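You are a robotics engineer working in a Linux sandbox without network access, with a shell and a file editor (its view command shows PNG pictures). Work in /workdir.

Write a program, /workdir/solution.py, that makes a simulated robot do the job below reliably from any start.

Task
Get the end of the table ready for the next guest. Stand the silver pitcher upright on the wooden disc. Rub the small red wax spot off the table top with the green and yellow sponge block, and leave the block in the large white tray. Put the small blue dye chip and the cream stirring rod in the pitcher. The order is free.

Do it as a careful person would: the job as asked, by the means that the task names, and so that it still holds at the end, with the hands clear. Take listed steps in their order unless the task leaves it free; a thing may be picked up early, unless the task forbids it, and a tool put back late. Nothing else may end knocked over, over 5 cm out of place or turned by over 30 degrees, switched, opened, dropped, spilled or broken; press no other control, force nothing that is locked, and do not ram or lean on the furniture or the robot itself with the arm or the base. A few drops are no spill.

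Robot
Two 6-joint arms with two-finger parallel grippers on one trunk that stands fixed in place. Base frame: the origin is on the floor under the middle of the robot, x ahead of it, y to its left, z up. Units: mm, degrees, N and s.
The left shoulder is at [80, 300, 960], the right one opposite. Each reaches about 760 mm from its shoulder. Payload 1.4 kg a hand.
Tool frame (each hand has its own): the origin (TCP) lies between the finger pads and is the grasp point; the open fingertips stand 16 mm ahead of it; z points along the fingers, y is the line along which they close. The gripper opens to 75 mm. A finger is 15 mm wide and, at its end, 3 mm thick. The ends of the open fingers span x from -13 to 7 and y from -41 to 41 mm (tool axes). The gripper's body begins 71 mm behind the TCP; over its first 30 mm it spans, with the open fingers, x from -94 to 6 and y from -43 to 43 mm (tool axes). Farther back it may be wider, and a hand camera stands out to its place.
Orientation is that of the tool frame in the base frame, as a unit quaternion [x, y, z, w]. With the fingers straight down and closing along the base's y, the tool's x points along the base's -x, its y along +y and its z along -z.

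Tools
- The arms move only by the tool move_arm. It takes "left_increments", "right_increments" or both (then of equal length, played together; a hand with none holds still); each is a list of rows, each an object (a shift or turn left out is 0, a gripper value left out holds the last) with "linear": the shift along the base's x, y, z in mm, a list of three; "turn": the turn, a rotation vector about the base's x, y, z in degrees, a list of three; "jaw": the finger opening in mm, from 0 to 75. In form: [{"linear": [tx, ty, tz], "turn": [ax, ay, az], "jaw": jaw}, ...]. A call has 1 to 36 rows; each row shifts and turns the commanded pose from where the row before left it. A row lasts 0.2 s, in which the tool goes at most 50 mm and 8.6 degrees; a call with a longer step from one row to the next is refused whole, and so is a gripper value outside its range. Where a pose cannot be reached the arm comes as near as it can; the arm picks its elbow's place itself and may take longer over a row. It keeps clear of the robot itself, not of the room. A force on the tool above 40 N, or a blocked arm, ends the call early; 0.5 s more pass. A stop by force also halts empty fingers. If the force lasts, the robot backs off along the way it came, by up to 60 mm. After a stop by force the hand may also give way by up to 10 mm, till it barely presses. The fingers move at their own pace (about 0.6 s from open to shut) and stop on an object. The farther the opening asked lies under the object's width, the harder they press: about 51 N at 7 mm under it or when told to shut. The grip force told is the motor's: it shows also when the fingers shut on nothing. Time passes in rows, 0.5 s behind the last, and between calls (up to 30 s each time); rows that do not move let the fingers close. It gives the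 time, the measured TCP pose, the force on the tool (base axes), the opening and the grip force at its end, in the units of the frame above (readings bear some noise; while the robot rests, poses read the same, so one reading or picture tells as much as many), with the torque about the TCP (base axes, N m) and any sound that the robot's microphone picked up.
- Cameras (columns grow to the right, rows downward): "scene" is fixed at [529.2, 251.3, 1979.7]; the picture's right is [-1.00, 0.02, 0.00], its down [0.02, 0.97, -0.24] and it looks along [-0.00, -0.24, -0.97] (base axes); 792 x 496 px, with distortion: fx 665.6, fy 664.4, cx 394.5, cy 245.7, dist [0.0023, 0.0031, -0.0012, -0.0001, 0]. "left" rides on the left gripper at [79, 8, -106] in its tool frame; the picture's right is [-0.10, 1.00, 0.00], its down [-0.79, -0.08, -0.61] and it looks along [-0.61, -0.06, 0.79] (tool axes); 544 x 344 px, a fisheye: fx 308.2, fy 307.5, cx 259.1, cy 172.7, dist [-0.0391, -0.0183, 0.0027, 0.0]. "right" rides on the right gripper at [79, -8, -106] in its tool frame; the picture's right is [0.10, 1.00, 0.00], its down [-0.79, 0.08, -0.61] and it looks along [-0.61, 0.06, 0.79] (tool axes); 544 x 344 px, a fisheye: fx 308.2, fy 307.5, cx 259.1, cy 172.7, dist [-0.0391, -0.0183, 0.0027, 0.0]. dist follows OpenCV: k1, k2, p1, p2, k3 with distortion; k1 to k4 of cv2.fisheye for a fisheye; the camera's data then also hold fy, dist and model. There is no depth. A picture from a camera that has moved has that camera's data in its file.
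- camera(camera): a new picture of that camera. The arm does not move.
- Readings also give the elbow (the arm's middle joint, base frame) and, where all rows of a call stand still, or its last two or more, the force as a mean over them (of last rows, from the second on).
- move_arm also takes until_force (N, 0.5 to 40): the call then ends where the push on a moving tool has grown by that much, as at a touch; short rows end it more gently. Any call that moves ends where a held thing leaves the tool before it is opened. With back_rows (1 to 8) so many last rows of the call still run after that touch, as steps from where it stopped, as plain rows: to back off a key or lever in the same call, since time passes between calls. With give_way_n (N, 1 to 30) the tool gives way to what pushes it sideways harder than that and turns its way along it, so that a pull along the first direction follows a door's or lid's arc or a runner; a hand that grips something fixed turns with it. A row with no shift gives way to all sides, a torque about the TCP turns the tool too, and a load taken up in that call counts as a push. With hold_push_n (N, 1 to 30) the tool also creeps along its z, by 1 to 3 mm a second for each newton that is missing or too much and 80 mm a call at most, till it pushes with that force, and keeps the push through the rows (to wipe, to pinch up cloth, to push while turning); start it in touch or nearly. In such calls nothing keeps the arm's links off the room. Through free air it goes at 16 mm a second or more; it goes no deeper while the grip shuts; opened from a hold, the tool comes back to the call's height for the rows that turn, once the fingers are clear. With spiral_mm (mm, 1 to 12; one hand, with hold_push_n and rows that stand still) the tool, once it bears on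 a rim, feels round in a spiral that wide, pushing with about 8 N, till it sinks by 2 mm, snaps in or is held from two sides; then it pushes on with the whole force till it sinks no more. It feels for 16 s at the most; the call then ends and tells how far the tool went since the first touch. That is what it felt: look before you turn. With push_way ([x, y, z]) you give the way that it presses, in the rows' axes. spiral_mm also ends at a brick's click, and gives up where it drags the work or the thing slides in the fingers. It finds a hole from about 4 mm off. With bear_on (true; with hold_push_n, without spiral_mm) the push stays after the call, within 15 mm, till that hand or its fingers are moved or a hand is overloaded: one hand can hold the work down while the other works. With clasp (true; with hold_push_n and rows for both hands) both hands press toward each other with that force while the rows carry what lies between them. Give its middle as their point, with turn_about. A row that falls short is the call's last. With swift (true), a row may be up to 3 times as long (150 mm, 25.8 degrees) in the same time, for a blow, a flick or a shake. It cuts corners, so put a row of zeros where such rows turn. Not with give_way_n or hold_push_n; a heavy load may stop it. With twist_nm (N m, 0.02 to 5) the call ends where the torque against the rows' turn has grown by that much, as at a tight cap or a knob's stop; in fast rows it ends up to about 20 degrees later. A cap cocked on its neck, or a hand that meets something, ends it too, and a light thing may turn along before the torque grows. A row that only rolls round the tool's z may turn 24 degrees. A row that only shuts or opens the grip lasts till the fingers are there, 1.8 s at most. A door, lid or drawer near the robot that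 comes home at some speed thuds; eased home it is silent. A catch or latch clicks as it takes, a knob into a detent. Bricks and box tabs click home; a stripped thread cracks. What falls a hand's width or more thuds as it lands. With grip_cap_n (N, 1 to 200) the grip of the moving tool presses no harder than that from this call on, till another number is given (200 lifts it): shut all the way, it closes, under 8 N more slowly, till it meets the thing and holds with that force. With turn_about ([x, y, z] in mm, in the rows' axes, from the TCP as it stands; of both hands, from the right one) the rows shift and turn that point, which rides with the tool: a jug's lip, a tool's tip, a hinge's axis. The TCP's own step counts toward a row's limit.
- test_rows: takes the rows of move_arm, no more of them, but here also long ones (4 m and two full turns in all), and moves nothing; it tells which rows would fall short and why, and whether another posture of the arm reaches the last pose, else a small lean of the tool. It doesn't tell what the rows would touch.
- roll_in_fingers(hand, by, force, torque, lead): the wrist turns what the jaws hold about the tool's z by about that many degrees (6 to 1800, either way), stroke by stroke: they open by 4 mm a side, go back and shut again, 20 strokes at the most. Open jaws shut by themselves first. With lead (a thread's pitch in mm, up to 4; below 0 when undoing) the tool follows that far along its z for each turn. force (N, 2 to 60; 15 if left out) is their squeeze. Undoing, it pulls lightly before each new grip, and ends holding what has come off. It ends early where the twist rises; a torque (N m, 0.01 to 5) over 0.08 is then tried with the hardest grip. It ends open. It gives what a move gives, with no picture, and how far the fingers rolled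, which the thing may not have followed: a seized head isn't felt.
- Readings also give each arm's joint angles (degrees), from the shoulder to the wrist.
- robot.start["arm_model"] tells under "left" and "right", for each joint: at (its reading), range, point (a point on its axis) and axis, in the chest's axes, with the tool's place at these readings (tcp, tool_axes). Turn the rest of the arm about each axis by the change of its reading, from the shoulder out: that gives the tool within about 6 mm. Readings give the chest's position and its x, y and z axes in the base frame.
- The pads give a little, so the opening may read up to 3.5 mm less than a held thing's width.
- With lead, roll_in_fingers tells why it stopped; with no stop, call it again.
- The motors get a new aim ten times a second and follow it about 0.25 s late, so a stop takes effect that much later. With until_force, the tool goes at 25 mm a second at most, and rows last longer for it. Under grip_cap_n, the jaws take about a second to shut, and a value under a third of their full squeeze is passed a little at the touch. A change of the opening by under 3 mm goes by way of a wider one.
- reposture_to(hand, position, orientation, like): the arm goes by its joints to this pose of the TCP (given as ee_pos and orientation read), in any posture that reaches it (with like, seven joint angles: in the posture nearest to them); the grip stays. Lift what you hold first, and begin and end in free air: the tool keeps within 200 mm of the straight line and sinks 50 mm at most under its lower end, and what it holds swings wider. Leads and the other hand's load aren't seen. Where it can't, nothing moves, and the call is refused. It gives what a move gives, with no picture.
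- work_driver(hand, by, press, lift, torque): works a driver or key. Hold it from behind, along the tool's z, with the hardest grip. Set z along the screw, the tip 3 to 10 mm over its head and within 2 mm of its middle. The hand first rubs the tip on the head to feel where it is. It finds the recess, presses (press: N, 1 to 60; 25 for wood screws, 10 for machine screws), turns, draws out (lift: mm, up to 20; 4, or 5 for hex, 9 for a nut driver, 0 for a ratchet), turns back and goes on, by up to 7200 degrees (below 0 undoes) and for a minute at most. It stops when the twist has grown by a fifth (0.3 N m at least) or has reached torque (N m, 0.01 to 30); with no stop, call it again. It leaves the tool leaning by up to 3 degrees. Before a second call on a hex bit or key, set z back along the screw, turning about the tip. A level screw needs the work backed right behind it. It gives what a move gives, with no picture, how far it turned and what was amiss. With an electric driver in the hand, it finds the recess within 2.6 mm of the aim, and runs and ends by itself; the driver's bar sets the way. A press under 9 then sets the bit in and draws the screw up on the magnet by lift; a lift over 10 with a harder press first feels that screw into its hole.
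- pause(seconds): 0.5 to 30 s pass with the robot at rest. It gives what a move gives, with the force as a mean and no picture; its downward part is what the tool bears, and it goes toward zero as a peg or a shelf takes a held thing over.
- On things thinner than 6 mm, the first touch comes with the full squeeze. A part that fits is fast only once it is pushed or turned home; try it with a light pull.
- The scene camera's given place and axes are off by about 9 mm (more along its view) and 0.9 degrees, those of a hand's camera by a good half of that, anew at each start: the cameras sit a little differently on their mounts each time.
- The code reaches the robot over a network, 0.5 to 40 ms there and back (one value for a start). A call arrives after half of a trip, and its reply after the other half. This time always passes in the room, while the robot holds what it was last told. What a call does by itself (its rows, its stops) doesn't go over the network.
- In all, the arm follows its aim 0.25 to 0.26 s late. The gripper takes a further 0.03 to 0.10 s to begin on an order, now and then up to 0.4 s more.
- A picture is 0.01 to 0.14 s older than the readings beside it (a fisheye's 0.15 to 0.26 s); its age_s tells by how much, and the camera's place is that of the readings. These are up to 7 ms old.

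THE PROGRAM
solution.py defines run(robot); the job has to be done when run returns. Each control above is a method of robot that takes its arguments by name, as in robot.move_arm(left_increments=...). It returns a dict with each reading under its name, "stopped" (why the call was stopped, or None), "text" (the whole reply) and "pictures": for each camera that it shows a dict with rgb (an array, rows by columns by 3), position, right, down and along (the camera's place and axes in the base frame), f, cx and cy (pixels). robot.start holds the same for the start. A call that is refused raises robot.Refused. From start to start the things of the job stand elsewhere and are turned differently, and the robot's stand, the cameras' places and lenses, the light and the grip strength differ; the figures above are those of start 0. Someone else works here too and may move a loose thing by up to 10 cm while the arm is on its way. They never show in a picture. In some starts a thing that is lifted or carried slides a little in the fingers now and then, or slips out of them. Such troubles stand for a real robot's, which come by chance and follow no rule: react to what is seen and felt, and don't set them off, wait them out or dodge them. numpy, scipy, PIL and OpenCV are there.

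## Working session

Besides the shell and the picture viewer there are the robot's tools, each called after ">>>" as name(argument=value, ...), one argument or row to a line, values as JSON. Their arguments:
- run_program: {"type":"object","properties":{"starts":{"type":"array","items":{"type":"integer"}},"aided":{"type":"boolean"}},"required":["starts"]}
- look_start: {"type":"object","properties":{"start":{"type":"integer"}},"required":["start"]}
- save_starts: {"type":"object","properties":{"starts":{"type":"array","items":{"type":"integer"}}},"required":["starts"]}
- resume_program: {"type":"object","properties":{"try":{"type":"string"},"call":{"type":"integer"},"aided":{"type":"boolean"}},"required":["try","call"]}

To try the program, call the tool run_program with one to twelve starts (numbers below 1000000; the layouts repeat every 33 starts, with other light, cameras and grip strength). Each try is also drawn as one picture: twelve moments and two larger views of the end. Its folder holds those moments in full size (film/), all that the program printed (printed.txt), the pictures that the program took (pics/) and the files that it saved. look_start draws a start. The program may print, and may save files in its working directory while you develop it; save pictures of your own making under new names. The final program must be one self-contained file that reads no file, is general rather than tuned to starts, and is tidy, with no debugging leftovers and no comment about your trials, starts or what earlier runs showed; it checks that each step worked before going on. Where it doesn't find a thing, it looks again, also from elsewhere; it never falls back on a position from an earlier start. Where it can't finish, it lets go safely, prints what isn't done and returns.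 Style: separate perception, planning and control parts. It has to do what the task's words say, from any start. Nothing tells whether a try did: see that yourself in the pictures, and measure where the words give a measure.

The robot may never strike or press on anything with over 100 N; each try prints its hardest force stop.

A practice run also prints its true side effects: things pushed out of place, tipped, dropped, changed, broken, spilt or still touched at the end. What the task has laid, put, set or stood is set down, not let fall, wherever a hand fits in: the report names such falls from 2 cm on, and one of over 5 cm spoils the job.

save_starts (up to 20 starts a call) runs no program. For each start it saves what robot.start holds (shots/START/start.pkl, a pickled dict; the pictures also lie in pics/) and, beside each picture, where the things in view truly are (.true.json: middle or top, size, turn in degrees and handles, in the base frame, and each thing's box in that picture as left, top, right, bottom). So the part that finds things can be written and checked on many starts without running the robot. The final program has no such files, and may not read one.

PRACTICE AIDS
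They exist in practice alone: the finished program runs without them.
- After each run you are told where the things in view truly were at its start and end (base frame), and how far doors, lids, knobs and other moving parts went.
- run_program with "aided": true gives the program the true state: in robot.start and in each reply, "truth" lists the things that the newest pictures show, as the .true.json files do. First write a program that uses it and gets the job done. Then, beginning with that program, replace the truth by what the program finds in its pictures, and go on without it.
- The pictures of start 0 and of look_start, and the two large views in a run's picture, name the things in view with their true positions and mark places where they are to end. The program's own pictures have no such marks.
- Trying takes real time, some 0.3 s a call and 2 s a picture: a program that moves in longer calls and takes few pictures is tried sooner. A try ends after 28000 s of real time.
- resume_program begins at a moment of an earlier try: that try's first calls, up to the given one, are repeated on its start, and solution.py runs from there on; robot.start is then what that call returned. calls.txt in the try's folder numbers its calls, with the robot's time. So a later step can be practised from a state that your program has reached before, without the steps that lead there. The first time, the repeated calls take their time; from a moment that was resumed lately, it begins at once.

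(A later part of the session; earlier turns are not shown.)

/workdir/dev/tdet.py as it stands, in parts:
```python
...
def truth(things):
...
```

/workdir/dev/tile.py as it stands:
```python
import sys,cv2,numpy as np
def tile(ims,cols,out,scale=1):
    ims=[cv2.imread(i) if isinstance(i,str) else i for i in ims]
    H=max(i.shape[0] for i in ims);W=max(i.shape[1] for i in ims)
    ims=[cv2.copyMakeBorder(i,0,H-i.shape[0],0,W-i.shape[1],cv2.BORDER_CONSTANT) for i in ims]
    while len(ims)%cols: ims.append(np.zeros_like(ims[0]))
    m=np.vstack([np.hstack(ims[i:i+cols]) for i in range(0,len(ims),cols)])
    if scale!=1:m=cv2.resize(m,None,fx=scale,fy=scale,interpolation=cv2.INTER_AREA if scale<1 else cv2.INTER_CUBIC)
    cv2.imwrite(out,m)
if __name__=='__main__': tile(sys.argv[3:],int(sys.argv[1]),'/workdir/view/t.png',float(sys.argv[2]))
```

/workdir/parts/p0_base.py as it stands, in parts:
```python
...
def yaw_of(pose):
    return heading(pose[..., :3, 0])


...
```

```bash
cd /workdir; cat parts/p1_see.py
```

```text
# ======================================================================================
# Perception: pictures, and searching them for things
# ======================================================================================

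def colour_cues(rgb):
    """Per-pixel measures, each of which is higher on some thing than around it."""
    r, g, b = (rgb[..., i].astype(np.float32) for i in range(3))
    total = r + g + b + 60
    warm, red, light = (r - b) / total, (r - g) / total, np.log(r + g + 80)
    return {"wood": warm, "red": red, "light": light, "dark": -0.3 * light,
            "pale": 0.15 * np.log(b + 40) - 0.7 * warm,
            "green": (g - np.maximum(r, b)) / total,
            "blue": (b - np.maximum(r, g)) / total,
            "cream": 0.06 * light - red}


class View:
    """A picture with its lens and the best estimate of where it was taken from."""

    def __init__(self, picture):
        self.rgb = np.ascontiguousarray(picture["rgb"])
        self.cues = colour_cues(cv2.GaussianBlur(self.rgb.astype(np.float32), (0, 0), 0.6))
        self.focal = np.array([picture["f"], picture.get("fy", picture["f"])], float)
        self.centre = np.array([picture["cx"], picture["cy"]], float)
        self.fisheye = picture.get("model") == "fisheye"
        self.dist = np.append(picture.get("dist", []), np.zeros(5))
        u, _, vt = np.linalg.svd(np.stack([picture["right"], picture["down"], picture["along"]], 1))
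        self.given = frame(picture["position"], u @ vt)
        self.pose = self.given
        self.hidden = np.zeros(self.rgb.shape[:2], np.uint8)

    @property
    def position(self):
        return self.pose[:3, 3]

    def pixels(self, points):
        """Where points of the base frame show in the picture."""
        return self.lens((points - self.position) @ self.pose[:3, :3])

    def lens(self, local):
        x, y, z, k = local[..., 0], local[..., 1], local[..., 2], self.dist
        if self.fisheye:
            radius = np.hypot(x, y) + 1e-9
            t = np.minimum(np.arctan2(radius, z), 1.5)
            scale = t * (1 + k[0] * t ** 2 + k[1] * t ** 4 + k[2] * t ** 6 + k[3] * t ** 8) / radius
            a, b = x * scale, y * scale
        else:
            a, b = x / np.maximum(z, 1), y / np.maximum(z, 1)
            r2 = a * a + b * b
            scale = 1 + k[0] * r2 + k[1] * r2 ** 2 + k[4] * r2 ** 3
            a, b = (a * scale + 2 * k[2] * a * b + k[3] * (r2 + 2 * a * a),
                    b * scale + k[2] * (r2 + 2 * b * b) + 2 * k[3] * a * b)
        return np.stack([a, b], -1) * self.focal + self.centre

    @staticmethod
    def sample(image, pixels, outside=None):
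        """An image's values at pixel positions."""
        pixels = np.asarray(pixels, np.float32)
        grid = pixels.reshape(-1, pixels.shape[-2], 2)
        border = cv2.BORDER_REPLICATE if outside is None else cv2.BORDER_CONSTANT
        values = cv2.remap(image, grid, None, cv2.INTER_LINEAR, borderMode=border, borderValue=outside or 0)
        return values.reshape(pixels.shape[:-1] + image.shape[2:])

    def shows(self, points):
        """Which points lie in the picture and not behind the robot."""
        return self.sample(self.hidden, self.pixels(points), outside=1) == 0

    def hide(self, points, margin=0):
        """Marks what lies behind the convex hull of some points as hidden."""
        hull = cv2.convexHull(np.clip(self.pixels(points), -4000, 4000).astype(np.int32))
        cv2.fillConvexPoly(self.hidden, hull, 1)
        if margin:
            cv2.polylines(self.hidden, [hull], True, 1, 2 * margin)


class TopView:
    """A picture redrawn on a level plane: rows run along x, columns along y."""

    DIRECTIONS = 24

    def __init__(self, view, z, step, xs=(150, 1150), ys=(-800, 500)):
        self.view, self.step = view, step
        x, y = np.meshgrid(np.arange(*xs, step), np.arange(*ys, step), indexing="ij")
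        self.points = np.stack([x, y, np.full(x.shape, z)], -1).astype(float)
        self.pixels = view.pixels(self.points).astype(np.float32)
        self.seen = view.sample(view.hidden, self.pixels, outside=1) == 0

    def cue(self, name):
        return self.view.sample(self.view.cues[name], self.pixels)

    def edges(self, name, contrast, either_way=False):
        """For each outward direction, how surely a cue falls off that way (0 to 1)."""
        image = cv2.GaussianBlur(self.cue(name), (0, 0), max(0.6, 2.0 / self.step))
        gx, gy = np.gradient(image * (8.0 / self.step))
        size = np.hypot(gx, gy) + 1e-9
        strength = np.minimum(size / contrast, 1) * self.seen
        maps = []
        for angle in np.arange(self.DIRECTIONS) * 2 * np.pi / self.DIRECTIONS:
            cosine = -(gx * np.float32(np.cos(angle)) + gy * np.float32(np.sin(angle))) / size
            cosine = np.square(np.square(cosine if either_way else np.maximum(cosine, 0)))
            maps.append(cv2.dilate(strength * np.square(cosine), np.ones((2, 2), np.uint8)))
        return maps

    def outline_score(self, edges, outline, normals, yaw):
        """For each position, the mean edge response along an outline laid there."""
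        axes = turn(2, yaw)[:2, :2]
        offsets = np.rint(outline @ axes.T / self.step).astype(int)
        bins = np.rint(heading(normals @ axes.T) * self.DIRECTIONS / 360).astype(int) % self.DIRECTIONS
        rows, columns = self.seen.shape
        total = np.zeros((rows, columns), np.float32)
        for (i, j), k in zip(offsets, bins):
            if abs(i) < rows and abs(j) < columns:
                total[max(0, -i):rows - max(0, i), max(0, -j):columns - max(0, j)] += \
                    edges[k][max(0, i):rows + min(0, i), max(0, j):columns + min(0, j)]
        return total / len(outline)

    def best(self, score_at, yaws):
        """The highest of the score maps for some yaws: (score, x, y, yaw)."""
        found = []
        for yaw in yaws:
            score = score_at(yaw)
            index = np.unravel_index(np.argmax(score), score.shape)
            found.append((float(score[index]), *self.points[index][:2], yaw))
        return max(found)

    def blobs(self, mask):
        """The points of each connected patch of a mask."""
        count, labels = cv2.connectedComponents((mask & self.seen).astype(np.uint8))
        return [self.points[labels == i] for i in range(1, count)]


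def along_polygon(corners, spacing, closed=True):
    """Evenly spaced points on an anticlockwise polygon, with their outward normals."""
    corners = np.asarray(corners, float)[:, :2]
    corners = np.vstack([corners, corners[:1]]) if closed else corners
    sides = np.diff(corners, axis=0)
    ends = np.cumsum(np.linalg.norm(sides, axis=1))
    distance = np.arange(spacing / 2, ends[-1], spacing)
    index = np.searchsorted(ends, distance)
    tangent = unit(sides[index])
    return corners[index + 1] - tangent * (ends[index] - distance)[:, None], tangent[:, ::-1] * [1, -1]


def over_table(table, points, margin=0.0):
    local = (points - table[:3, 3]) @ table[:3, :3]
    return (local[..., 0] > margin) & (np.abs(local[..., 1]) < TABLE_WIDTH / 2 - margin)


def in_tray(tray, points, margin=0.0):
    local = np.abs((points - tray[:3, 3]) @ tray[:3, :3])
    return (local[..., 0] < TRAY_LENGTH / 2 - margin) & (local[..., 1] < TRAY_WIDTH / 2 - margin)


def window(table):
    """The x and y ranges that cover the robot's end of the table."""
    corners = place(table, box((-60, 850), (-TABLE_WIDTH / 2 - 100, TABLE_WIDTH / 2 + 100), (0,)))
    low, high = corners.min(0), corners.max(0)
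    return (low[0], min(high[0], 1100)), (max(low[1], -850), min(high[1], 850))


def find_table(view):
    top = TopView(view, TABLE_Z, 6, (100, 1250), (-900, 700))
    edges, half = top.edges("wood", 0.06), TABLE_WIDTH / 2
    outline = along_polygon([[600, half], [0, half], [0, -half], [600, -half]], 25, closed=False)
    score, x, y, yaw = top.best(lambda yaw: top.outline_score(edges, *outline, yaw), np.arange(-75, 75, 1.5))
    return standing(x, y, TABLE_Z, yaw) if score > 0.3 else None


def find_tray(view, table):
    top = TopView(view, TABLE_Z + TRAY_HEIGHT, 5, *window(table))
    edges = top.edges("pale", 0.05)
    outline = along_polygon(ring(TRAY_LENGTH, TRAY_WIDTH, 30, 0), 20)
    score, x, y, yaw = top.best(lambda yaw: top.outline_score(edges, *outline, yaw), np.arange(0, 180, 2))
    return standing(x, y, TABLE_Z, yaw) if score > 0.4 else None


def find_disc(view, table):
    top = TopView(view, TABLE_Z + DISC_HEIGHT, 3, *window(table))
    outline = along_polygon(circle(DISC_RADIUS, 0), 8)
    wooden = cv2.blur((top.cue("wood") > 0.05).astype(np.float32), (27, 27)) > 0.9
    edges = top.edges("light", 0.06)
    allowed = wooden & over_table(table, top.points)
    score, x, y, _ = top.best(lambda yaw: top.outline_score(edges, *outline, yaw) * allowed, [0])
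    return standing(x, y, TABLE_Z) if score > 0.45 else None


def handle_yaw(view, x, y, z):
    """Which way the dark handle points from a pitcher's axis: (contrast, yaw)."""
    yaws = np.arange(0, 360, 2.0)
    line = [[r, 0, HANDLE_Z[1] - 2] for r in np.linspace(PITCHER_LIP + 8, HANDLE_X[1] - 5, 8)]
    poses = standing(x, y, z, yaws)
    middle, left, right = (view.sample(view.cues["light"], view.pixels(place(poses, np.add(line, [0, dy, 0]))))
                           for dy in (0, 22, -22))
    score = (np.maximum(left, right) * 0.3 + np.minimum(left, right) * 0.7 - middle).mean(1)
    score = np.convolve(np.tile(score, 3), np.ones(3) / 3, "same")[len(yaws):2 * len(yaws)]
    return score.max(), yaws[np.argmax(score)]


def find_pitcher(view, table, support_z):
    top = TopView(view, TABLE_Z + TRAY_FLOOR + PITCHER_HEIGHT, 3, *window(table))
    edges = top.edges("light", 0.25, either_way=True)
    score = top.outline_score(edges, *along_polygon(circle(PITCHER_LIP - 2, 0), 7), 0)
    grey = (np.abs(top.cue("wood")) < 0.07) & top.seen
    score *= (cv2.blur(grey.astype(np.float32), (27, 27)) > 0.6) & over_table(table, top.points, -40)
    found = []
    for _ in range(4):
        index = np.unravel_index(np.argmax(score), score.shape)
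        point = top.points[index]
        z = support_z(point)
        point = point + (point - view.position) * (z + PITCHER_HEIGHT - point[2]) / (point[2] - view.position[2])
        contrast, yaw = handle_yaw(view, point[0], point[1], z)
        found.append((score[index] + 0.5 * min(contrast, 0.6), score[index], contrast, point[0], point[1], z, yaw))
        cv2.circle(score, (int(index[1]), int(index[0])), 5, 0, -1)
    _, rim, contrast, x, y, z, yaw = max(found)
    return standing(x, y, z, yaw) if rim > 0.4 and contrast > 0.12 else None


def find_jar(view, tray):
    x, y = tray[:2, 3]
    top = TopView(view, TABLE_Z + TRAY_FLOOR + JAR_HEIGHT, 2, (x - 260, x + 260), (y - 260, y + 260))
    edges = top.edges("light", 0.12)
    outer, normals = along_polygon(circle(JAR_RADIUS + 2.5, 0), 5)
    score = np.minimum(top.outline_score(edges, outer, -normals, 0),
                       top.outline_score(edges, outer - 6.5 * normals, normals, 0))
    score, x, y, _ = top.best(lambda yaw: score * in_tray(tray, top.points, 35), [0])
    return standing(x, y, TABLE_Z + TRAY_FLOOR) if score > 0.4 else None


def long_axis(points):
    offsets = points[:, :2] - points[:, :2].mean(0)
    return heading(np.linalg.eigh(offsets.T @ offsets)[1][:, 1])


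def coloured_patch(view, table, z, cue, level, areas, step=2.0):
    """The patch over the table that best shows a colour and has a fitting area."""
    top = TopView(view, z, step, *window(table))
    patches = [p for p in top.blobs((top.cue(cue) > level) & over_table(table, top.points, -35))
               if areas[0] < len(p) * step ** 2 < areas[1]]
    return max(patches, key=lambda p: view.sample(view.cues[cue], view.pixels(p)).mean() * len(p) ** 0.25,
               default=None)


def find_sponge(view, table, support_z):
    patch = coloured_patch(view, table, TABLE_Z + SPONGE_HEIGHT - 2, "green", 0.07, (3500, 8000))
    if patch is None:
        return None
    (x, y), (a, b), yaw = cv2.minAreaRect(patch[:, :2].astype(np.float32))
    return standing(x, y, support_z(patch.mean(0)), yaw if a > b else yaw + 90)


def find_chip(view, table, support_z):
    patch = coloured_patch(view, table, TABLE_Z + CHIP_HEIGHT - 4, "blue", 0.1, (120, 900), 1.5)
    if patch is None:
        return None
    middle = patch.mean(0)
    return standing(middle[0], middle[1], support_z(middle), long_axis(patch))


def find_rod(view, table):
    top = TopView(view, TABLE_Z + ROD_AXIS_Z, 2.5, *window(table))
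    edges = top.edges("cream", 0.03)
    x = np.linspace(-ROD_HALF + 5, ROD_HALF - 5, 16)
    radius = np.where(x > ROD_NECK, ROD_THICK, ROD_THIN)
    light = top.cue("light")
    allowed = (light > np.median(light) - 0.15) & (top.cue("wood") > 0.03) & over_table(table, top.points, -10)

    def sides(yaw):
        return allowed * np.minimum(*(top.outline_score(edges, np.stack([x, s * radius], 1),
                                                        np.tile([0.0, s], (len(x), 1)), yaw) for s in (1, -1)))

    score, x0, y0, yaw = top.best(sides, np.arange(0, 360, 4))
    return slide_rod(view, standing(x0, y0, TABLE_Z, yaw)) if score > 0.4 else None


def slide_rod(view, pose):
    """Settles where along its line the rod lies, and which end is the thick one."""
    slides = np.arange(-70, 71, 2.0)
    x, y = np.meshgrid(np.arange(-110, 111, 2.0), np.arange(-14, 14.1, 1.0), indexing="ij")
    inside = (np.abs(x) < ROD_HALF) & (np.abs(y) < np.where(x > ROD_NECK, ROD_THICK, ROD_THIN))
    shaft = place(pose, np.array([[v, 0, ROD_AXIS_Z] for v in range(-40, 41, 5)], float))
    colour = np.median(view.sample(view.rgb, view.pixels(shaft)), 0).astype(np.float32)
    tint = colour_cues(colour)
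    candidates = [pose @ standing(s, 0, 0, flip) for flip in (0, 180) for s in slides]
    points = np.stack([x.ravel(), y.ravel(), np.full(x.size, ROD_AXIS_Z)], 1)
    pixels = view.pixels(place(np.array(candidates), points))
    unlike = sum(((view.sample(view.cues[name], pixels) - tint[name]) / spread) ** 2
                 for name, spread in (("red", 0.02), ("wood", 0.05), ("light", 0.25)))
    score = np.exp(-unlike / 2) @ (inside.ravel() - 0.35)
    return candidates[int(np.argmax(score))]


def find_wax(view, table, near=None):
    """The points of the table top that show red wax: all near a place, or else the largest spot."""
    top = TopView(view, TABLE_Z, 1.5, *window(table))
    red, wood = top.cue("red"), top.cue("wood")
    on_table = over_table(table, top.points, 4)
    redness = red - 0.4 * wood
    plain = np.median(redness[on_table & top.seen & (wood > 0.1)])
    if near is not None:
        on_table &= np.linalg.norm(top.points[..., :2] - near[:2], axis=-1) < 60
        return top.points[(redness > plain + 0.03) & on_table & top.seen]
    patches = [p for p in top.blobs((redness > plain + 0.05) & on_table) if 60 < len(p) * top.step ** 2 < 5000]
    return max(patches, key=len, default=None)
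```

```bash
cd /workdir; cat parts/p2_fit.py; cat dev/ana.py
```

```text
# ======================================================================================
# Perception: outlines, and the joint estimate of cameras, arms and things
# ======================================================================================

# The cue that is higher on each piece than beside it, and the least step that counts as its edge.
EDGE_CUES = {"table": ("wood", 0.035), "tray": ("pale", 0.035), "body": (None, 0.12), "grip": ("dark", 0.06),
             "bar": ("dark", 0.06), "disc": ("light", 0.04), "scourer": ("green", 0.05), "chip": ("blue", 0.08),
             "shaft": ("cream", 0.02), "knob": ("cream", 0.02), "fingers": ("dark", 0.08)}

# The open right gripper's outline as its own camera sees it, in the tool's frame; the left is its mirror.
FINGER_OUTLINE = [
    [[6, -61.7, -66.5], [6, -61.9, -53.8], [6, -53.3, -30.5], [6, -45.3, -10.6], [6, -41.8, 9.6]],
    [[-8.1, -37.8, 13.2], [-17.3, -38.3, 6.3], [-45.8, -40.5, -22.0]],
    [[4.7, -23.9, -62.0], [3.6, -6.0, -62.0]],
    [[-16.7, 4.0, -62.0], [-16.4, 22.0, -62.0]],
    [[-56.7, 42.0, -35.6], [-34.8, 40.0, -10.7], [-7.2, 37.8, 13.6]],
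    [[6, 40.5, 12.1], [6, 45.0, -9.3], [6, 53.6, -29.9], [6, 62.9, -53.0]],
    [[6, 62.0, -59.8], [6, 40.0, -74.6]],
]


def subdivide(view, pose, chain, spacing=7.0):
    """Points along a chain of corners, some pixels apart in the picture, and the chain's direction there."""
    chain = np.asarray(chain, float)
    share = np.linspace(0, 1, 200 if len(chain) < 8 else 24, endpoint=False)[None, :, None]
    sides = np.diff(chain, axis=0)[:, None]
    dense = (chain[:-1, None] + share * sides).reshape(-1, 3)
    direction = unit(sides + 0 * share).reshape(-1, 3)
    steps = np.linalg.norm(np.diff(view.pixels(place(pose, dense)), axis=0), axis=1)
    run = np.cumsum(np.minimum(steps, 3 * spacing))
    index = np.searchsorted(run, np.arange(spacing / 2, run[-1], spacing))
    return dense[index], direction[index]


def silhouette(view, pose, corners):
    """The corners of a convex piece that form its outline in a picture, in order and closed."""
    rays = place(pose, corners) - view.position
    ahead = unit(unit(rays).mean(0))
    depth = rays @ ahead
    if depth.min() < 10 or ahead @ view.pose[:3, 2] < 0.2:
        return None
    right = unit(np.cross(ahead, [0.1, 0.9, 0.3]))
    flat = np.stack([rays @ right, rays @ np.cross(ahead, right)], 1) / depth[:, None]
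    order = cv2.convexHull((flat * 1000).astype(np.float32), clockwise=False, returnPoints=False)[:, 0]
    return corners[np.append(order, order[0])]


def outline_points(view, pose, thing, piece):
    """Points on a piece's outline, in the thing's frame, with their outward normals in the picture."""
    if piece == "table":
        half = TABLE_WIDTH / 2
        chain = [[1000, -half, 0], [0, -half, 0], [0, half, 0], [1000, half, 0]]
    else:
        chain = silhouette(view, pose, PIECES[thing][piece])
        if chain is None:
            return np.zeros((0, 3)), np.zeros((0, 2))
    size = np.ptp(view.pixels(place(pose, np.array(chain, float))), axis=0).max()
    points, direction = subdivide(view, pose, chain, np.clip(size / 12, 2.0, 8.0))
    return points, picture_normals(view, pose, points, direction)


def picture_normals(view, pose, points, direction):
    tangent = unit(view.pixels(place(pose, points + 0.1 * direction)) - view.pixels(place(pose, points)))
    return tangent[:, ::-1] * [1, -1]


FACES = {(thing, piece): np.unique(ConvexHull(corners, qhull_options="QJ").equations.round(2), axis=0)
         for thing, pieces in PIECES.items() if thing != "table" for piece, corners in pieces.items()}


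def behind(view, points, pose, faces, margin=3.0):
    """Which points a convex piece hides from the camera, or nearly so."""
    start = place(inverse(pose), points) @ faces[:, :3].T + faces[:, 3] - margin
    end = place(inverse(pose), view.position[None]) @ faces[:, :3].T + faces[:, 3] - margin
    crossing = start / (start - end + 1e-9)
    enter = np.where(start > 0, np.where(end > 0, np.inf, crossing), 0).max(1)
    leave = np.where((start <= 0) & (end > 0), crossing, 1).min(1)
    return enter < leave


def unobstructed(view, points, owner, poses):
    """Which points of a piece are in the picture, and hidden neither by the robot nor by other pieces."""
    clear = view.shows(points) & (unit(points - view.position) @ view.pose[:3, 2] > 0.5)
    for (thing, piece), faces in FACES.items():
        if thing not in poses or (thing, piece) == owner or (piece, owner[1]) == ("foam", "scourer"):
            continue
        hidden = behind(view, points, poses[thing], faces)
        if thing == "tray":
            rays = view.position - points
            at_rim = points + rays * np.maximum((TABLE_Z + TRAY_HEIGHT + 3 - points[:, 2:]) / rays[:, 2:], 0)
            hidden &= ~(in_tray(poses[thing], points, 5) & in_tray(poses[thing], at_rim, 8))
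        clear &= ~hidden
    return clear


def find_edges(view, pixels, normals, piece, reach):
    """How far along each normal the piece's edge lies, in pixels; NaN where none shows."""
    cue, least = EDGE_CUES[piece]
    steps = np.arange(-reach - 2, reach + 2.1, 0.5)
    line = pixels[:, None] + steps[:, None] * normals[:, None]
    along = normals[:, None, ::-1] * [1.5, -1.5]

    def drop(name):
        profile = sum(view.sample(view.cues[name], line + k * along) for k in (-1, 0, 1)) / 3
        return (profile[:, :-8] + 2 * profile[:, 2:-6] - 2 * profile[:, 6:-2] - profile[:, 8:]) / 3

    response = drop(cue) if cue else np.hypot(drop("light"), 4 * drop("wood"))
    if piece != "fingers":
        covered = view.sample(view.hidden, line, outside=1)
        response *= cv2.dilate(covered, np.ones((1, 9), np.uint8))[:, 4:-4] == 0
    steps = steps[4:-4]
    best = np.argmax(response * np.exp(-0.5 * (steps / (0.8 * reach)) ** 2), axis=1).clip(2, len(steps) - 3)
    rows = np.arange(len(best))
    best = (best - 1 + np.argmax([response[rows, best + k] for k in (-1, 0, 1)], axis=0))
    before, peak, after = (response[rows, best + k] for k in (-1, 0, 1))
    fine = np.clip(0.25 * (before - after) / np.minimum(before - 2 * peak + after, -1e-9), -0.5, 0.5)
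    return np.where((peak > least) & (peak >= before) & (peak >= after), steps[best] + fine, np.nan)


class Edges:
    """Measured edge positions for points on one piece's outline."""

    def __init__(self, view, pose, thing, piece, points, normals, reach):
        pixels = view.pixels(place(pose, points))
        offsets = find_edges(view, pixels, normals, piece, reach)
        found = np.isfinite(offsets)
        self.thing, self.piece, self.expected = thing, piece, len(points)
        self.points, self.normals = points[found], normals[found]
        self.targets = pixels[found] + offsets[found, None] * self.normals
        self.pixels_per_mm = view.focal[0] / np.linalg.norm(place(pose, self.points) - view.position, axis=1)
        self.noise = np.hypot(0.5, 0.8 * self.pixels_per_mm)

    def misfit(self, view, relative):
        """Distances from the edges in pixels, for poses of the thing in the camera's frame."""
        return ((view.lens(place(relative, self.points)) - self.targets) * self.normals).sum(-1)


class Belief:
    """A Gaussian estimate of named groups of numbers."""

    def __init__(self):
        self.slots, self.mean, self.covariance = {}, np.zeros(0), np.zeros((0, 0))

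    def reset(self, name, sigma):
        """Starts a group anew at zero, unrelated to the others."""
        if name not in self.slots:
            self.slots[name] = slice(len(self.mean), len(self.mean) + len(sigma))
            self.mean = np.pad(self.mean, (0, len(sigma)))
            self.covariance = np.pad(self.covariance, (0, len(sigma)))
        slot = self.slots[name]
        self.mean[slot] = self.covariance[slot] = self.covariance[:, slot] = 0
        self.covariance[slot, slot] = np.diag(np.square(sigma))

    def loosen(self, name, sigma):
        self.covariance[self.slots[name], self.slots[name]] += np.diag(np.square(sigma))

    def get(self, name, state=None):
        return (self.mean if state is None else state)[..., self.slots[name]]

    def solve(self, misfits, start, noise, weights, slack):
        """The robust fit of this belief and some measurements: (mean, covariance)."""
        state, prior = start.copy(), np.linalg.inv(self.covariance)
        for _ in range(4):
            values = misfits(state + 1e-3 * np.vstack([np.zeros(len(state)), np.eye(len(state))]))
            error, slopes = values[0], (values[1:] - values[0]) / 1e-3
            width = np.hypot(noise, slack)
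            weight = weights / width ** 2 / (1 + (error / (1.5 * width)) ** 2) ** 2
            information = prior + (slopes * weight) @ slopes.T
            state += np.linalg.solve(information, prior @ (self.mean - state) - slopes @ (weight * error))
        return state, np.linalg.inv(information)


def nudge(values):
    """The small change of frame that six numbers stand for: a shift and a rotation vector."""
    return frame(values[..., :3], from_rotvec(values[..., 3:]))
import sys,pickle,time;sys.path.insert(0,'/workdir/dev')
from sol import *
from tdet import truth
from tile import tile
np.set_printoptions(precision=1,suppress=True,linewidth=170)
def rpose(r,h): return frame(r[h+'_ee_pos'],Rotation.from_quat(r[h+'_orientation']).as_matrix())
def overlay(v,obs,poses):
    im=cv2.resize(v.rgb[:,:,::-1],None,fx=1.5,fy=1.5,interpolation=cv2.INTER_CUBIC)
    hid=cv2.resize(v.hidden,im.shape[1::-1]);im[hid>0]=im[hid>0]*.7+[60,0,0]
    for e in obs:
        m=e.misfit(v,inverse(v.pose)@poses[e.thing])
        for u,t,k in zip(v.pixels(place(poses[e.thing],e.points)),e.targets,m):
            cv2.circle(im,tuple(((u+.5)*1.5).astype(int)),1,(0,255,0) if abs(k)<1.5 else (0,0,255),-1)
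    return im
def measure(v,poses,reach):
    obs=[]
    for th,pose in poses.items():
        for pc in PIECES.get(th,{}):
            if pc not in EDGE_CUES: continue
            p,n=outline_points(v,pose,th,pc)
            if not len(p):continue
            ok=unobstructed(v,place(pose,p),(th,pc),poses)
            if ok.sum()>=3: obs.append(Edges(v,pose,th,pc,p[ok],n[ok],reach))
    return obs
def fit(B,v,cam,posef,meas,sched):
    x=B.mean.copy()
    for reach in sched:
        v.pose=cam(x);obs=meas(v,{k:f(x) for k,f in posef.items()},reach)
        def mis(X):
            ci=inverse(cam(X));rel={k:ci@posef[k](X) for k in {e.thing for e in obs}}
            return np.concatenate([e.misfit(v,rel[e.thing]) for e in obs],-1)
        x,C=B.solve(mis,x,np.concatenate([e.noise for e in obs]),np.concatenate([np.full(len(e.points),min(1,15/max(1,len(e.points)))) for e in obs]),(reach-3)/3)
    B.mean,B.covariance=x,C;v.pose=cam(x)
    return obs
def fingers(h):
    def meas(v,poses,reach):
        P=[];N=[]
        for ch in FINGER_OUTLINE:
            ch=np.array(ch,float)
            if h=='left': ch=(ch*[1,-1,1])[::-1]
            p,d=subdivide(v,np.eye(4),ch,8);P.append(p);N.append(picture_normals(v,np.eye(4),p,d))
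        return [Edges(v,np.eye(4),'tool','fingers',np.vstack(P),np.vstack(N),reach)]
    return meas
def mount_fit(pics,h,M0):
    B=Belief();B.reset('m',[4,4,4,.4,.4,.4])
    for p in pics:
        v=View(p);obs=fit(B,v,lambda X:M0@nudge(X),{'tool':lambda X:np.eye(4)},fingers(h),(24,12,6,3))
    return B.mean,v,obs
if __name__=='__main__':
    for h in SIDE:
        A=[]
        for s in range(40):
            d=pickle.load(open(f'shots/{s}/start.pkl','rb'));M0=inverse(rpose(d,h))@View(d['pictures'][h]).given
            m,v,obs=mount_fit([d['pictures'][h]],h,M0);e=obs[0].misfit(v,inverse(v.pose));A.append(np.r_[m,np.median(abs(e))*10,(abs(e)<2).sum()/obs[0].expected*10])
        print(h,np.mean(A,0),np.std(A,0),np.min(A,0),np.max(A,0))
```

```bash
cd /workdir; cat dev/drv.py dev/tdet.py dev/ana2.py dev/errm.py dev/tile.py; cat solution.py
```

```text
import numpy as np,pickle
from kin import *
class Drv:
    def __init__(s,robot):
        s.r=robot;s.last=robot.start;s.log=[]
        s.cmd={h:s.pose(h) for h in SIDE}
    def pose(s,h):
        return np.array(s.last[h+'_ee_pos']),Rot.from_quat(s.last[h+'_orientation']).as_matrix()
    def q(s,h): return np.delete(s.last[h+'_joint angles'],2)
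    def rows(s,h,poses,jaw=None,**kw):
        out=[];p0,R0=s.cmd[h]
        for p,R in poses:
            row={'linear':[float(x) for x in p-p0],'turn':[float(x) for x in np.degrees(Rot.from_matrix(R@R0.T).as_rotvec())]}
            if jaw is not None: row['jaw']=jaw
            out.append(row);p0,R0=p,R
        for i in range(0,len(out),36):
            s.last=s.r.move_arm(**{h+'_increments':out[i:i+36]},**kw)
            if s.last['stopped']: print('STOP',s.last['stopped']);break
        s.cmd[h]=(p0,R0)
        return s.last
    def line(s,h,p,R=None,jaw=None,step=30,**kw):
        p0,R0=s.cmd[h];p=np.array(p,float)
        if R is None:R=R0
        rv=Rot.from_matrix(R@R0.T).as_rotvec()
        n=int(max(1,np.ceil(np.linalg.norm(p-p0)/step),np.ceil(np.degrees(np.linalg.norm(rv))/7)))
        return s.rows(h,[(p0+(p-p0)*t,Rot.from_rotvec(rv*t).as_matrix()@R0) for t in np.arange(1,n+1)/n],jaw,**kw)
    def joint(s,h,p,R,jaw=None,**kw):
        a=ik(h,*s.cmd[h]);b=ik(h,np.array(p,float),R)
        assert b is not None and (b>LO).all() and (b<HI).all(),b
        for n in range(1,200):
            P=[s.cmd[h]]+[fk(h,a+(b-a)*t) for t in np.arange(1,n+1)/n]
            if all(np.linalg.norm(u[0]-v[0])<40 and Rot.from_matrix(u[1]@v[1].T).magnitude()<np.radians(8) for u,v in zip(P,P[1:])):break
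        return s.rows(h,P[1:],jaw,**kw)
    def show(s,h,tag=''):
        p,R=s.pose(h);pc,Rc=s.cmd[h]
        print(tag,s.last['clock'],h,p,'err',(p-pc).round(1),np.degrees(Rot.from_matrix(R@Rc.T).as_rotvec()).round(1),'F',s.last[h+'_force'],'T',s.last[h+'_wrist_torque'],'jaw',s.last[h+'_opening'],s.last[h+'_finger_force'],s.last['stopped'] or '')
    def snap(s,c,tag=''):
        r=s.r.camera(camera=c)
        s.log.append(dict(cam=c,pic=r['pictures'][c],read={k:v for k,v in s.last.items() if k not in('pictures','text')},truth=r.get('truth'),tag=tag,cmd=dict(s.cmd)))
        return r['pictures'][c]
    def save(s): pickle.dump(dict(start=s.r.start,log=s.log),open('log.pkl','wb'))
import sys,pickle,json,time;sys.path.insert(0,'/workdir/dev')
from sol import *
def truth(things):
    T={}
    for t in things:
        c=np.array(t['centre']);n=t['name']
        if 'pitcher' in n:
            y=t['yaw'];T['pitcher']=standing(c[0],c[1],t['foot_top_z'][0],y)@standing(-27.5,0,0)
        elif 'lid' in n:T['disc']=standing(c[0],c[1],900)
        elif 'tray' in n:T['tray']=standing(c[0],c[1],900,t['yaw']+90)
        elif 'chip' in n:T['chip']=standing(c[0],c[1],900,t['yaw'])
        elif 'jar' in n:T['jar']=standing(c[0],c[1],904)
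        elif 'rod' in n:
            T['rod']=standing(c[0],c[1],900,t['yaw']-80);T['table']=standing(c[0],c[1],900,t['yaw']-180)@standing(-47,-257,0)
        elif 'sponge' in n:
            k=np.array(t['corners']);a,b=k[1]-k[0],k[2]-k[1];T['sponge']=standing(c[0],c[1],900,heading(a if np.hypot(*a[:2])>np.hypot(*b[:2]) else b))
    return T
SYM=dict(table=360,tray=180,disc=1e-3,pitcher=360,jar=1e-3,sponge=180,chip=180,rod=360)
if __name__=='__main__':
  for s in (range(int(sys.argv[1]),int(sys.argv[2]))):
    d=pickle.load(open(f'shots/{s}/start.pkl','rb'));T=truth(json.load(open(f'shots/{s}/pics/000_scene.true.json'))['things'])
    v=View(d['pictures']['scene']);t0=time.process_time()
    F={'table':find_table(v)};tb=F['table']
    F['tray']=find_tray(v,tb);sz=lambda p:904. if in_tray(F['tray'],p) else 900.
    F['disc']=find_disc(v,tb);F['pitcher']=find_pitcher(v,tb,sz);F['jar']=find_jar(v,F['tray']);F['sponge']=find_sponge(v,tb,sz);F['chip']=find_chip(v,tb,sz);F['rod']=find_rod(v,tb)
    w=find_wax(v,tb)
    off=np.median([F[n][:2,3]-T[n][:2,3] for n in F if n in T and F[n] is not None],0)
    out=[]
    for n in F:
        if F[n] is None: out.append(n+' NONE')
        elif n in T:
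            e=F[n][:2,3]-T[n][:2,3]-off;a=(yaw_of(F[n])-yaw_of(T[n])+SYM[n]/2)%SYM[n]-SYM[n]/2
            out.append(f"{n[:3]} {np.hypot(*e):.0f}/{a:.0f}"+('!!' if np.hypot(*e)>12 or abs(a)>12 else ''))
    print(s,off.round(),' '.join(out),'jar',None if F['jar'] is None else (inverse(F['tray'])@F['jar'])[:2,3].round(),'wax',None if w is None else (place(inverse(tb),w).mean(0)[:2].round(),len(w)*2.25),round(time.process_time()-t0,1))
from ana import *
def hide_hand(v,tool,w):
    for s in(1,-1):
        P=finger_points(w,s);v.hide(place(tool,P[P[:,2]>=-10]),3);v.hide(place(tool,P[P[:,2]<=-10]),4)
    v.hide(place(tool,box((-94,6),(-62,62),(-62,-70))),4);v.hidden[305:]=1
    v.hidden[v.rgb.max(2)<4]=1
SH=[]
for run in sys.argv[1:]:
    D=pickle.load(open(f'runs/{run}/log.pkl','rb'));T=truth(D['start']['truth']);T.pop('jar',None)
    T['table']=T['table']@standing(0,25,0);T['rod']=T['rod']@standing(0,0,0,1.5)
    B=Belief()
    for k in T: B.reset(k,{'table':[2,2,1e-2],'rod':[1,1,1]}.get(k,[.6,.6,.5]))
    posef={k:(lambda X,k=k:T[k]@standing(B.get(k,X)[...,0],B.get(k,X)[...,1],0,B.get(k,X)[...,2])) for k in T}
    ims=[];mount={};rows=[]
    for h in SIDE:
        L=[e for e in D['log'] if e['cam']==h];M0=inverse(rpose(L[0]['read'],h))@View(L[0]['pic']).given
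        m,v,obs=mount_fit([e['pic'] for e in L[:6] if e['read'][h+'_opening']>74],h,M0);mount[h]=M0@nudge(m);print(run,h,'mount',m)
    for e in D['log']:
        v=View(e['pic']);h=e['cam']
        if h=='scene':
            if 'scene' in B.slots: continue
            B.reset('scene',[7,7,14,.7,.7,.7]);obs=fit(B,v,lambda X:v.given@nudge(B.get('scene',X)),posef,measure,(25,12,6,3,3));print('scene',B.get('scene'),B.get('table'),B.get('rod'))
            continue
        tr=rpose(e['read'],h);v.pose=tr@mount[h];hide_hand(v,tr,e['read'][h+'_opening'])
        B.reset('shot',[10,10,10,4,4,4])
        obs=fit(B,v,lambda X:tr@nudge(B.get('shot',X))@mount[h],posef,measure,(36,24,14,8,4,3))
        P={k:f(B.mean) for k,f in posef.items()}
        err=np.concatenate([o.misfit(v,inverse(v.pose)@P[o.thing]) for o in obs])
        tt=tr@nudge(B.get('shot'));q=np.delete(e['read'][h+'_joint angles'],2);dq=joints_for(h,tt)-joints_for(h,tr)
        sd=np.sqrt(np.diag(B.covariance)[B.slots['shot']]);good=(abs(err)<1.5).sum()/sum(o.expected for o in obs)
        if len(sys.argv)<3:print(h[0],q.round().astype(int),'dp',tt[:3,3]-tr[:3,3],'dr',B.get('shot')[3:],'dq',dq,'sd %.1f %.1f'%(sd[:3].max(),sd[3:].max()),'good %.2f'%good)
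        rows.append(dict(h=h,tr=tr,tt=tt,cov=B.covariance[B.slots['shot'],B.slots['shot']].copy(),good=good,read=e['read'],cmd=e['cmd'][h]))
        ims.append(overlay(v,obs,P));SH.append((v.pose,v.focal,v.centre,v.dist,P,obs,v.rgb,v.hidden)) if good>.55 else 0
    print({k:B.get(k) for k in T})
    pickle.dump(rows,open(f'runs/{run}/rows.pkl','wb'))
    tile(ims[0:28:5],2,'view/t.png')
pickle.dump(SH,open('dev/sh.pkl','wb'))
from ana import *
runs='007_start5 007_start9 007_start12 007_start18 005_start0'.split()
def jac(h,q,T):
    _,pts,ax=arm_chain(h,q);R=T[:3,:3]
    return np.vstack([(np.cross(ax,T[:3,3]-pts)*np.pi/180@R).T,(ax@R).T])
def torque(h,q):
    T,pts,ax=arm_chain(h,q)
    ms=[(1.3,(pts[1]+pts[2])/2,1),(.9,(pts[2]+pts[3])/2,2),(.45,(pts[3]+pts[4])/2,3),(.35,pts[4],4),(.6,place(T,np.array([[-40,0,-90.]]))[0],5)]
    t=np.zeros(6)
    for m,c,j in ms: t[:j+1]+=(np.cross(c-pts[:j+1],[0,0,-9.81*m])*ax[:j+1]).sum(1)/1000
    return t
D=[]
for i,run in enumerate(runs):
    prev={}
    for r in pickle.load(open(f'runs/{run}/rows.pkl','rb')):
        h=r['h'];q=joints_for(h,r['tr']);d=inverse(r['tr'])@r['tt'];y=np.r_[d[:3,3],to_rotvec(d[:3,:3])]
        dirn=np.sign(q-prev[h]) if h in prev else np.zeros(6);prev[h]=q
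        if r['good']>.55: D.append(dict(g=2*i+(h=='left'),h=h,q=q,y=y,J=jac(h,q,r['tr']),t=torque(h,q),dirn=dirn,C=r['cov'],T=r['tr'],lag=joints_for(h,frame(*r['cmd']))-q))
G=10
def fitm(shared,per,name,show=False):
    A=[];Y=[];W=[]
    for d in D:
        S=np.hstack([np.zeros((6,0))]+[f(d) for f in shared]);P=np.hstack([f(d) for f,s in per]);n=P.shape[1]
        row=np.zeros((6,S.shape[1]+G*n));row[:,:S.shape[1]]=S;row[:,S.shape[1]+d['g']*n:][:,:n]=P
        A.append(row);Y.append(d['y']);W.append(np.linalg.cholesky(np.linalg.inv(d['C']+np.diag([1,1,1,.2,.2,.2])**2)).T)
    A=np.array(A);Y=np.array(Y);W=np.array(W);ns=S.shape[1]
    pr=np.r_[np.full(ns,1e-2),np.tile(1/np.concatenate([s for f,s in per])**2,G)]
    w=np.ones(len(D))
    for it in range(10):
        a=(W@A*w[:,None,None]).reshape(-1,A.shape[2]);y=((W@Y[...,None])[...,0]*w[:,None]).ravel()
        Hh=a.T@a+np.diag(pr);x=np.linalg.solve(Hh,a.T@y);r=Y-A@x;chi=((W@r[...,None])**2).sum((1,2));w=1/np.sqrt(1+chi/15)
    print(name,'median chi2 %.1f'%np.median(chi),'rms',1.48*np.median(abs(r),0));
    np.set_printoptions(precision=2)
    if ns:print('   shared',x[:ns],'\n   sd    ',np.sqrt(np.diag(np.linalg.inv(Hh)))[:ns])
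    if show:print(x[ns:].reshape(G,-1))
    return r
off=(lambda d:d['J'],np.full(6,2.));mt=(lambda d:np.eye(6),np.array([1,1,1,.5,.5,.5]))
def base(d):
    R=d['T'][:3,:3];return np.vstack([R.T,0*R])
def baser(d):
    R=d['T'][:3,:3];return np.vstack([(np.cross(np.eye(3),d['T'][:3,3]-arm_base(d['h']))*np.pi/180@R).T,R.T])
sag=lambda d:(d['J']*d['t'])[:,1:];bl=lambda d:d['J']*d['dirn'];gs=lambda d:(d['J']*np.tanh(d['t']/[1,.5,.5,.1,.1,.02]))[:,1:]
if __name__=='__main__':
  print(len(D))
  fitm([],[(lambda d:np.eye(6),np.full(6,1e-3))],'none')
  fitm([],[off],'off');fitm([],[off,mt],'off+mount')
  fitm([sag],[off,mt],'sag');fitm([bl],[off,mt],'backlash');fitm([gs],[off,mt],'gsign');fitm([sag,gs,bl],[off,mt],'all',True)
  fitm([sag,gs,bl],[off,mt,(base,np.full(3,4.)),(baser,np.full(3,.5))],'all+base')
  fitm([sag,gs,bl],[off,mt,(lambda d:d['J']*(d['q']-[30,10,90,50,90,0])/57,np.full(6,1.))],'all+scale')
import sys,cv2,numpy as np
def tile(ims,cols,out,scale=1):
    ims=[cv2.imread(i) if isinstance(i,str) else i for i in ims]
    H=max(i.shape[0] for i in ims);W=max(i.shape[1] for i in ims)
    ims=[cv2.copyMakeBorder(i,0,H-i.shape[0],0,W-i.shape[1],cv2.BORDER_CONSTANT) for i in ims]
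    while len(ims)%cols: ims.append(np.zeros_like(ims[0]))
    m=np.vstack([np.hstack(ims[i:i+cols]) for i in range(0,len(ims),cols)])
    if scale!=1:m=cv2.resize(m,None,fx=scale,fy=scale,interpolation=cv2.INTER_AREA if scale<1 else cv2.INTER_CUBIC)
    cv2.imwrite(out,m)
if __name__=='__main__': tile(sys.argv[3:],int(sys.argv[1]),'/workdir/view/t.png',float(sys.argv[2]))
import sys,time
sys.path.insert(0,'/workdir/dev')
from drv import *
from geo0 import *
def run(robot):
    d=Drv(robot);t0=time.time()
    T={t['name']:t for t in robot.start['truth']}
    H=hand_points(75)
    for h in SIDE:
        p,R=d.cmd[h];d.line(h,[p[0],p[1],1020]);
        P=[300,450*SIDE[h],1100];d.joint(h,P,tool(h,P,25))
    d.snap('scene')
    rng=np.random.default_rng(1)
    tg=[np.array(T[n]['centre'],float) for n in('dye chip','large wooden lid','sponge')]
    for h in ('right','left'):
        n=0;home=ik(h,*d.cmd[h])
        def ok(a,b):
            for t in np.linspace(0,1,25):
                p,R=fk(h,a+(b-a)*t)
                if clear(p+H@R.T,T)<30 or p[0]<280: return False
            return True
        while n<14:
            P=np.array([rng.uniform(300,700),rng.uniform(-300,300),rng.uniform(950,1120)])
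            R=tool(h,P,rng.uniform(-5,55),rng.uniform(-110,110),rng.uniform(-30,30))
            q=ik(h,P,R)
            if q is None or (q<LO+3).any() or (q>HI-3).any() or q[2]<22: continue
            c=P+R@[79,0,-106];v=R@[-.3,0,.95]
            if sum((x-c)@v/np.linalg.norm(x-c)>.9 for x in tg)<2: continue
            if not ok(ik(h,*d.cmd[h]),q) or (n==13 and not ok(q,home)): continue
            n+=1
            d.joint(h,P,R);d.snap(h)
        d.joint(h,*fk(h,home))
    d.save();print(time.time()-t0)
```

View /workdir/start0/pics/000_scene.png

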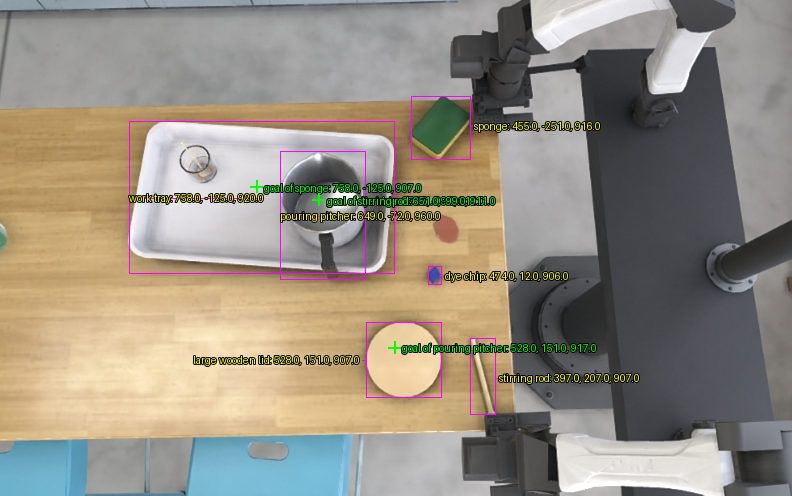

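```bash
cd /workdir; python3 - <<'E'
import pickle,numpy as np
D=pickle.load(open('runs/007_start5/log.pkl','rb'))
e=D['log'][3]
for k,v in e['read'].items():
    if k!='truth':print(k,v)
print({k:v for k,v in e['pic'].items() if k!='rgb'})
for t in D['start']['truth']: print(t)
E
cat runs/007_start5/calls.txt | head -12; cat dev/build.py
```

```text
stopped None
clock 15.3
left_ee_pos [299.7, 449.3, 1090.5]
left_orientation [-0.264, 0.941, 0.06, 0.203]
left_force [2.3, 0.1, 2.3]
left_wrist_torque [0.01, 0.08, 0.0]
left_opening 75.0
left_finger_force 0.1
left_joint angles [-31.8, -5.7, 0.0, 85.0, 76.4, 90.1, -0.4]
left_elbow [55.5, 298.0, 1222.4]
right_ee_pos [409.4, 29.1, 1039.7]
right_orientation [-0.234, 0.945, 0.146, 0.177]
right_force [-6.4, -5.6, -3.9]
right_wrist_torque [0.08, -0.03, 0.07]
right_opening 74.9
right_finger_force 0.0
right_joint angles [40.0, 38.7, 0.0, 40.0, 75.3, 84.0, 13.6]
right_elbow [204.4, -181.1, 1165.9]
right joints allow a turn about the tool's z of [100.0, -130.0]
chest position [0.0, 0.0, 960.0]
chest axes [[1.0, 0.0, 0.0], [0.0, 1.0, 0.0], [0.0, 0.0, 1.0]]
{'position': array([ 319. ,  -46.4, 1101.5]), 'right': array([-0.5718,  0.8059,  0.154 ]), 'down': array([0.4486, 0.1498, 0.8811]), 'along': array([ 0.6869,  0.5729, -0.4471]), 'f': 308.2, 'cx': 259.1, 'cy': 172.7, 'fy': 307.5, 'dist': array([-0.0391, -0.0183,  0.0027,  0.    ]), 'model': 'fisheye', 'age_s': 0.234}
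{'name': 'pouring pitcher', 'centre': [626.0, 2.0, 960.0], 'size': [182.0, 124.0, 112.0], 'yaw': 95.0, 'tilt': 0, 'foot_top_z': [904.0, 1016.0], 'handles': [[618.0, 86.0, 966.0]]}
{'name': 'large wooden lid', 'centre': [608.0, 196.0, 907.0], 'size': [120.0, 120.0, 14.0], 'yaw': 81.0, 'tilt': 0, 'foot_top_z': [900.0, 914.0]}
{'name': 'sponge', 'centre': [388.0, -228.0, 916.0], 'corners': [[341.0, -254.0, 903.0], [430.0, -262.0, 903.0], [435.0, -202.0, 903.0], [346.0, -194.0, 917.0]], 'top_z': 932.0}
{'name': 'work tray', 'centre': [736.0, -50.0, 920.0], 'size': [235.0, 420.0, 40.0], 'yaw': 85.0, 'tilt': 0, 'foot_top_z': [900.0, 940.0]}
{'name': 'dye chip', 'centre': [387.0, 77.0, 906.0], 'size': [32.0, 22.0, 13.0], 'yaw': -114.0, 'tilt': 0, 'foot_top_z': [900.0, 913.0]}
{'name': 'stirring rod', 'centre': [347.0, 257.0, 907.0], 'size': [16.0, 16.0, 180.0], 'yaw': 180.0, 'tilt': 88, 'foot_top_z': [895.0, 919.0]}
1 1.6 s move_arm
2 3.4 s move_arm
3 4.9 s move_arm
4 6.7 s move_arm
5 6.7 s camera
6 11.1 s move_arm
7 11.1 s camera
8 13.7 s move_arm
9 13.8 s camera
10 15.3 s move_arm
11 15.4 s camera
12 16.7 s move_arm
import glob,sys
src=''.join(open(f).read() for f in sorted(glob.glob('/workdir/parts/p*.py')))
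open('/workdir/dev/sol.py','w').write(src)
if len(sys.argv)>1: open('/workdir/solution.py','w').write(src)
```

```bash
cd /workdir; python3 - <<'E'
import sys,json;sys.path.insert(0,'dev')
from tdet import *
for s in range(33):
    T=truth(json.load(open(f'shots/{s}/pics/000_scene.true.json'))['things'])
    def f(n,y=True):
        if n not in T: return n+' -'
        p=T[n][:2,3];return f"{n[:4]}({p[0]:.0f},{p[1]:.0f}"+(f",{yaw_of(T[n]):.0f}°" if y else '')+f" L{np.hypot(*(p-[60,300])):.0f} R{np.hypot(*(p-[60,-300])):.0f})"
    print(s,f('pitcher'),f('disc',0),f('tray'),f('chip',0),f('sponge',0))
E
```

```text
0 pitc(651,-99,95° L714 R624) disc(528,151 L491 R650) tray(758,-125,175° L817 R720) chip(474,12 L504 R518) spon(455,-251 L678 R398)
1 pitc(651,-209,125° L779 R598) disc(690,205 L637 R807) tray(756,-178,-155° L844 R707) chip(461,113 L442 R576) spon(439,-189 L619 R395)
2 pitc(805,-185,-83° L889 R754) disc(623,102 L597 R692) tray(697,-162,-3° L787 R652) chip(426,253 L369 R663) spon(392,-196 L597 R348)
3 pitc(619,-101,116° L688 R594) disc(639,190 L589 R759) tray(728,-87,-164° L772 R701) chip(379,101 L376 R512) spon(400,-166 L577 R365)
4 pitc(750,-328,-43° L933 R690) disc(781,19 L774 R788) tray(653,-380,37° L902 R598) chip(671,84 L648 R722) spon(404,-230 L632 R351)
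5 pitc(628,-25,95° L655 R631) disc(608,196 L558 R739) tray(736,-50,175° L761 R721) chip(387,77 L396 R499) spon(388,-228 L622 R336)
6 pitc(629,-332,55° L850 R570) disc(752,-73 L786 R728) tray(695,-419,135° L959 R646) chip(604,-64 L655 R593) spon(325,-204 L569 R282)
7 pitc(787,-265,-175° L921 R728) disc(575,207 L523 R723) tray(812,-157,-95° L880 R765) chip(600,87 L580 R664) spon(492,-266 L712 R433)
8 pitc(724,-388,175° L957 R670) disc(470,59 L476 R545) tray(768,-287,-105° L920 R708) chip(524,-152 L648 R487) spon(479,-387 L805 R428)
9 pitc(667,-244,98° L815 R609) disc(598,99 L574 R670) tray(775,-264,178° L911 R716) chip(404,133 L382 R553) spon(387,-307 L689 R327)
10 pitc(671,-124,100° L744 R636) disc(649,224 L594 R788) tray(780,-140,180° L844 R738) chip(473,63 L476 R550) spon(488,-206 L663 R438)
11 pitc(661,-154,105° L753 R619) disc(473,139 L443 R603) tray(771,-159,-175° L846 R725) chip(407,-39 L485 R434) spon(391,-250 L642 R335)
12 pitc(715,-193,115° L819 R663) disc(578,134 L544 R676) tray(824,-181,-165° L903 R773) chip(461,139 L432 R595) spon(489,-213 L669 R438)
13 pitc(633,-484,149° L971 R601) disc(711,-63 L745 R693) tray(716,-412,-131° L968 R665) chip(658,74 L639 R705) spon(371,-190 L580 R330)
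14 pitc(818,-289,-83° L959 R758) disc(694,36 L687 R718) tray(709,-268,-3° L862 R650) chip(447,50 L461 R522) spon(396,-417 L792 R356)
15 pitc(817,-223,-66° L920 R761) disc(696,64 L678 R733) tray(707,-233,14° L838 R650) chip(470,68 L471 R551) spon(391,-237 L631 R337)
16 pitc(644,-475,-127° L970 R609) disc(677,-111 L741 R645) tray(581,-385,-47° L861 R528) chip(637,28 L638 R664) spon(340,-194 L568 R299)
17 pitc(764,13,3° L760 R770) disc(582,212 L529 R731) tray(735,-94,83° L782 R706) chip(468,173 L427 R625) spon(371,-182 L574 R333)
18 pitc(749,-452,-109° L1020 R706) disc(795,-71 L823 R770) tray(661,-385,-29° L911 R607) chip(525,-14 L561 R546) spon(356,-177 L561 R321)
19 pitc(671,-224,100° L805 R615) disc(687,99 L658 R743) tray(780,-240,180° L900 R722) chip(622,-17 L645 R629) spon(478,-291 L724 R418)
20 pitc(705,-455,-135° L993 R664) disc(801,-87 L836 R771) tray(657,-356,-55° L887 R600) chip(598,-35 L634 R600) spon(351,-222 L598 R301)
21 pitc(708,-144,111° L785 R666) disc(669,99 L641 R728) tray(818,-138,-169° L875 R775) chip(521,114 L497 R620) spon(501,-173 L647 R459)
22 pitc(621,-224,100° L768 R566) disc(707,3 L712 R714) tray(730,-240,180° L861 R673) chip(527,4 L553 R557) spon(438,-291 L702 R378)
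23 pitc(649,-175,79° L756 R602) disc(639,133 L603 R723) tray(745,-229,159° L865 R689) chip(465,38 L482 R528) spon(412,-267 L667 R354)
24 pitc(645,-487,-123° L981 R614) disc(778,-38 L794 R764) tray(576,-401,-43° L870 R526) chip(600,-88 L665 R580) spon(371,-228 L613 R319)
25 pitc(645,-141,99° L733 R606) disc(711,180 L662 R809) tray(754,-158,179° L832 R708) chip(461,190 L416 R633) spon(445,-247 L669 R389)
26 pitc(680,-257,115° L833 R621) disc(593,28 L598 R626) tray(789,-244,-165° L910 R731) chip(468,-35 L528 R487) spon(458,-230 L663 R404)
27 pitc(671,-124,100° L744 R636) disc(667,109 L636 R732) tray(780,-140,180° L844 R738) chip(578,246 L521 R753) spon(488,-220 L673 R435)
28 pitc(800,-287,-93° L945 R741) disc(662,71 L644 R707) tray(697,-247,-13° L840 R639) chip(497,123 L471 R608) spon(378,-314 L691 R318)
29 pitc(602,-101,86° L675 R577) disc(600,147 L561 R701) tray(704,-143,166° L782 R663) chip(408,18 L448 R471) spon(401,-199 L604 R356)
30 pitc(606,-325,50° L830 R547) disc(758,-65 L788 R736) tray(665,-418,130° L939 R616) chip(580,-20 L611 R591) spon(349,-235 L608 R296)
31 pitc(820,-248,-100° L937 R762) disc(628,126 L594 R710) tray(722,-196,-20° L827 R670) chip(450,90 L443 R552) spon(400,-255 L651 R343)
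32 pitc(685,-62,102° L722 R669) disc(539,204 L489 R695) tray(794,-74,-178° L824 R768) chip(404,233 L350 R634) spon(387,-206 L602 R340)
```

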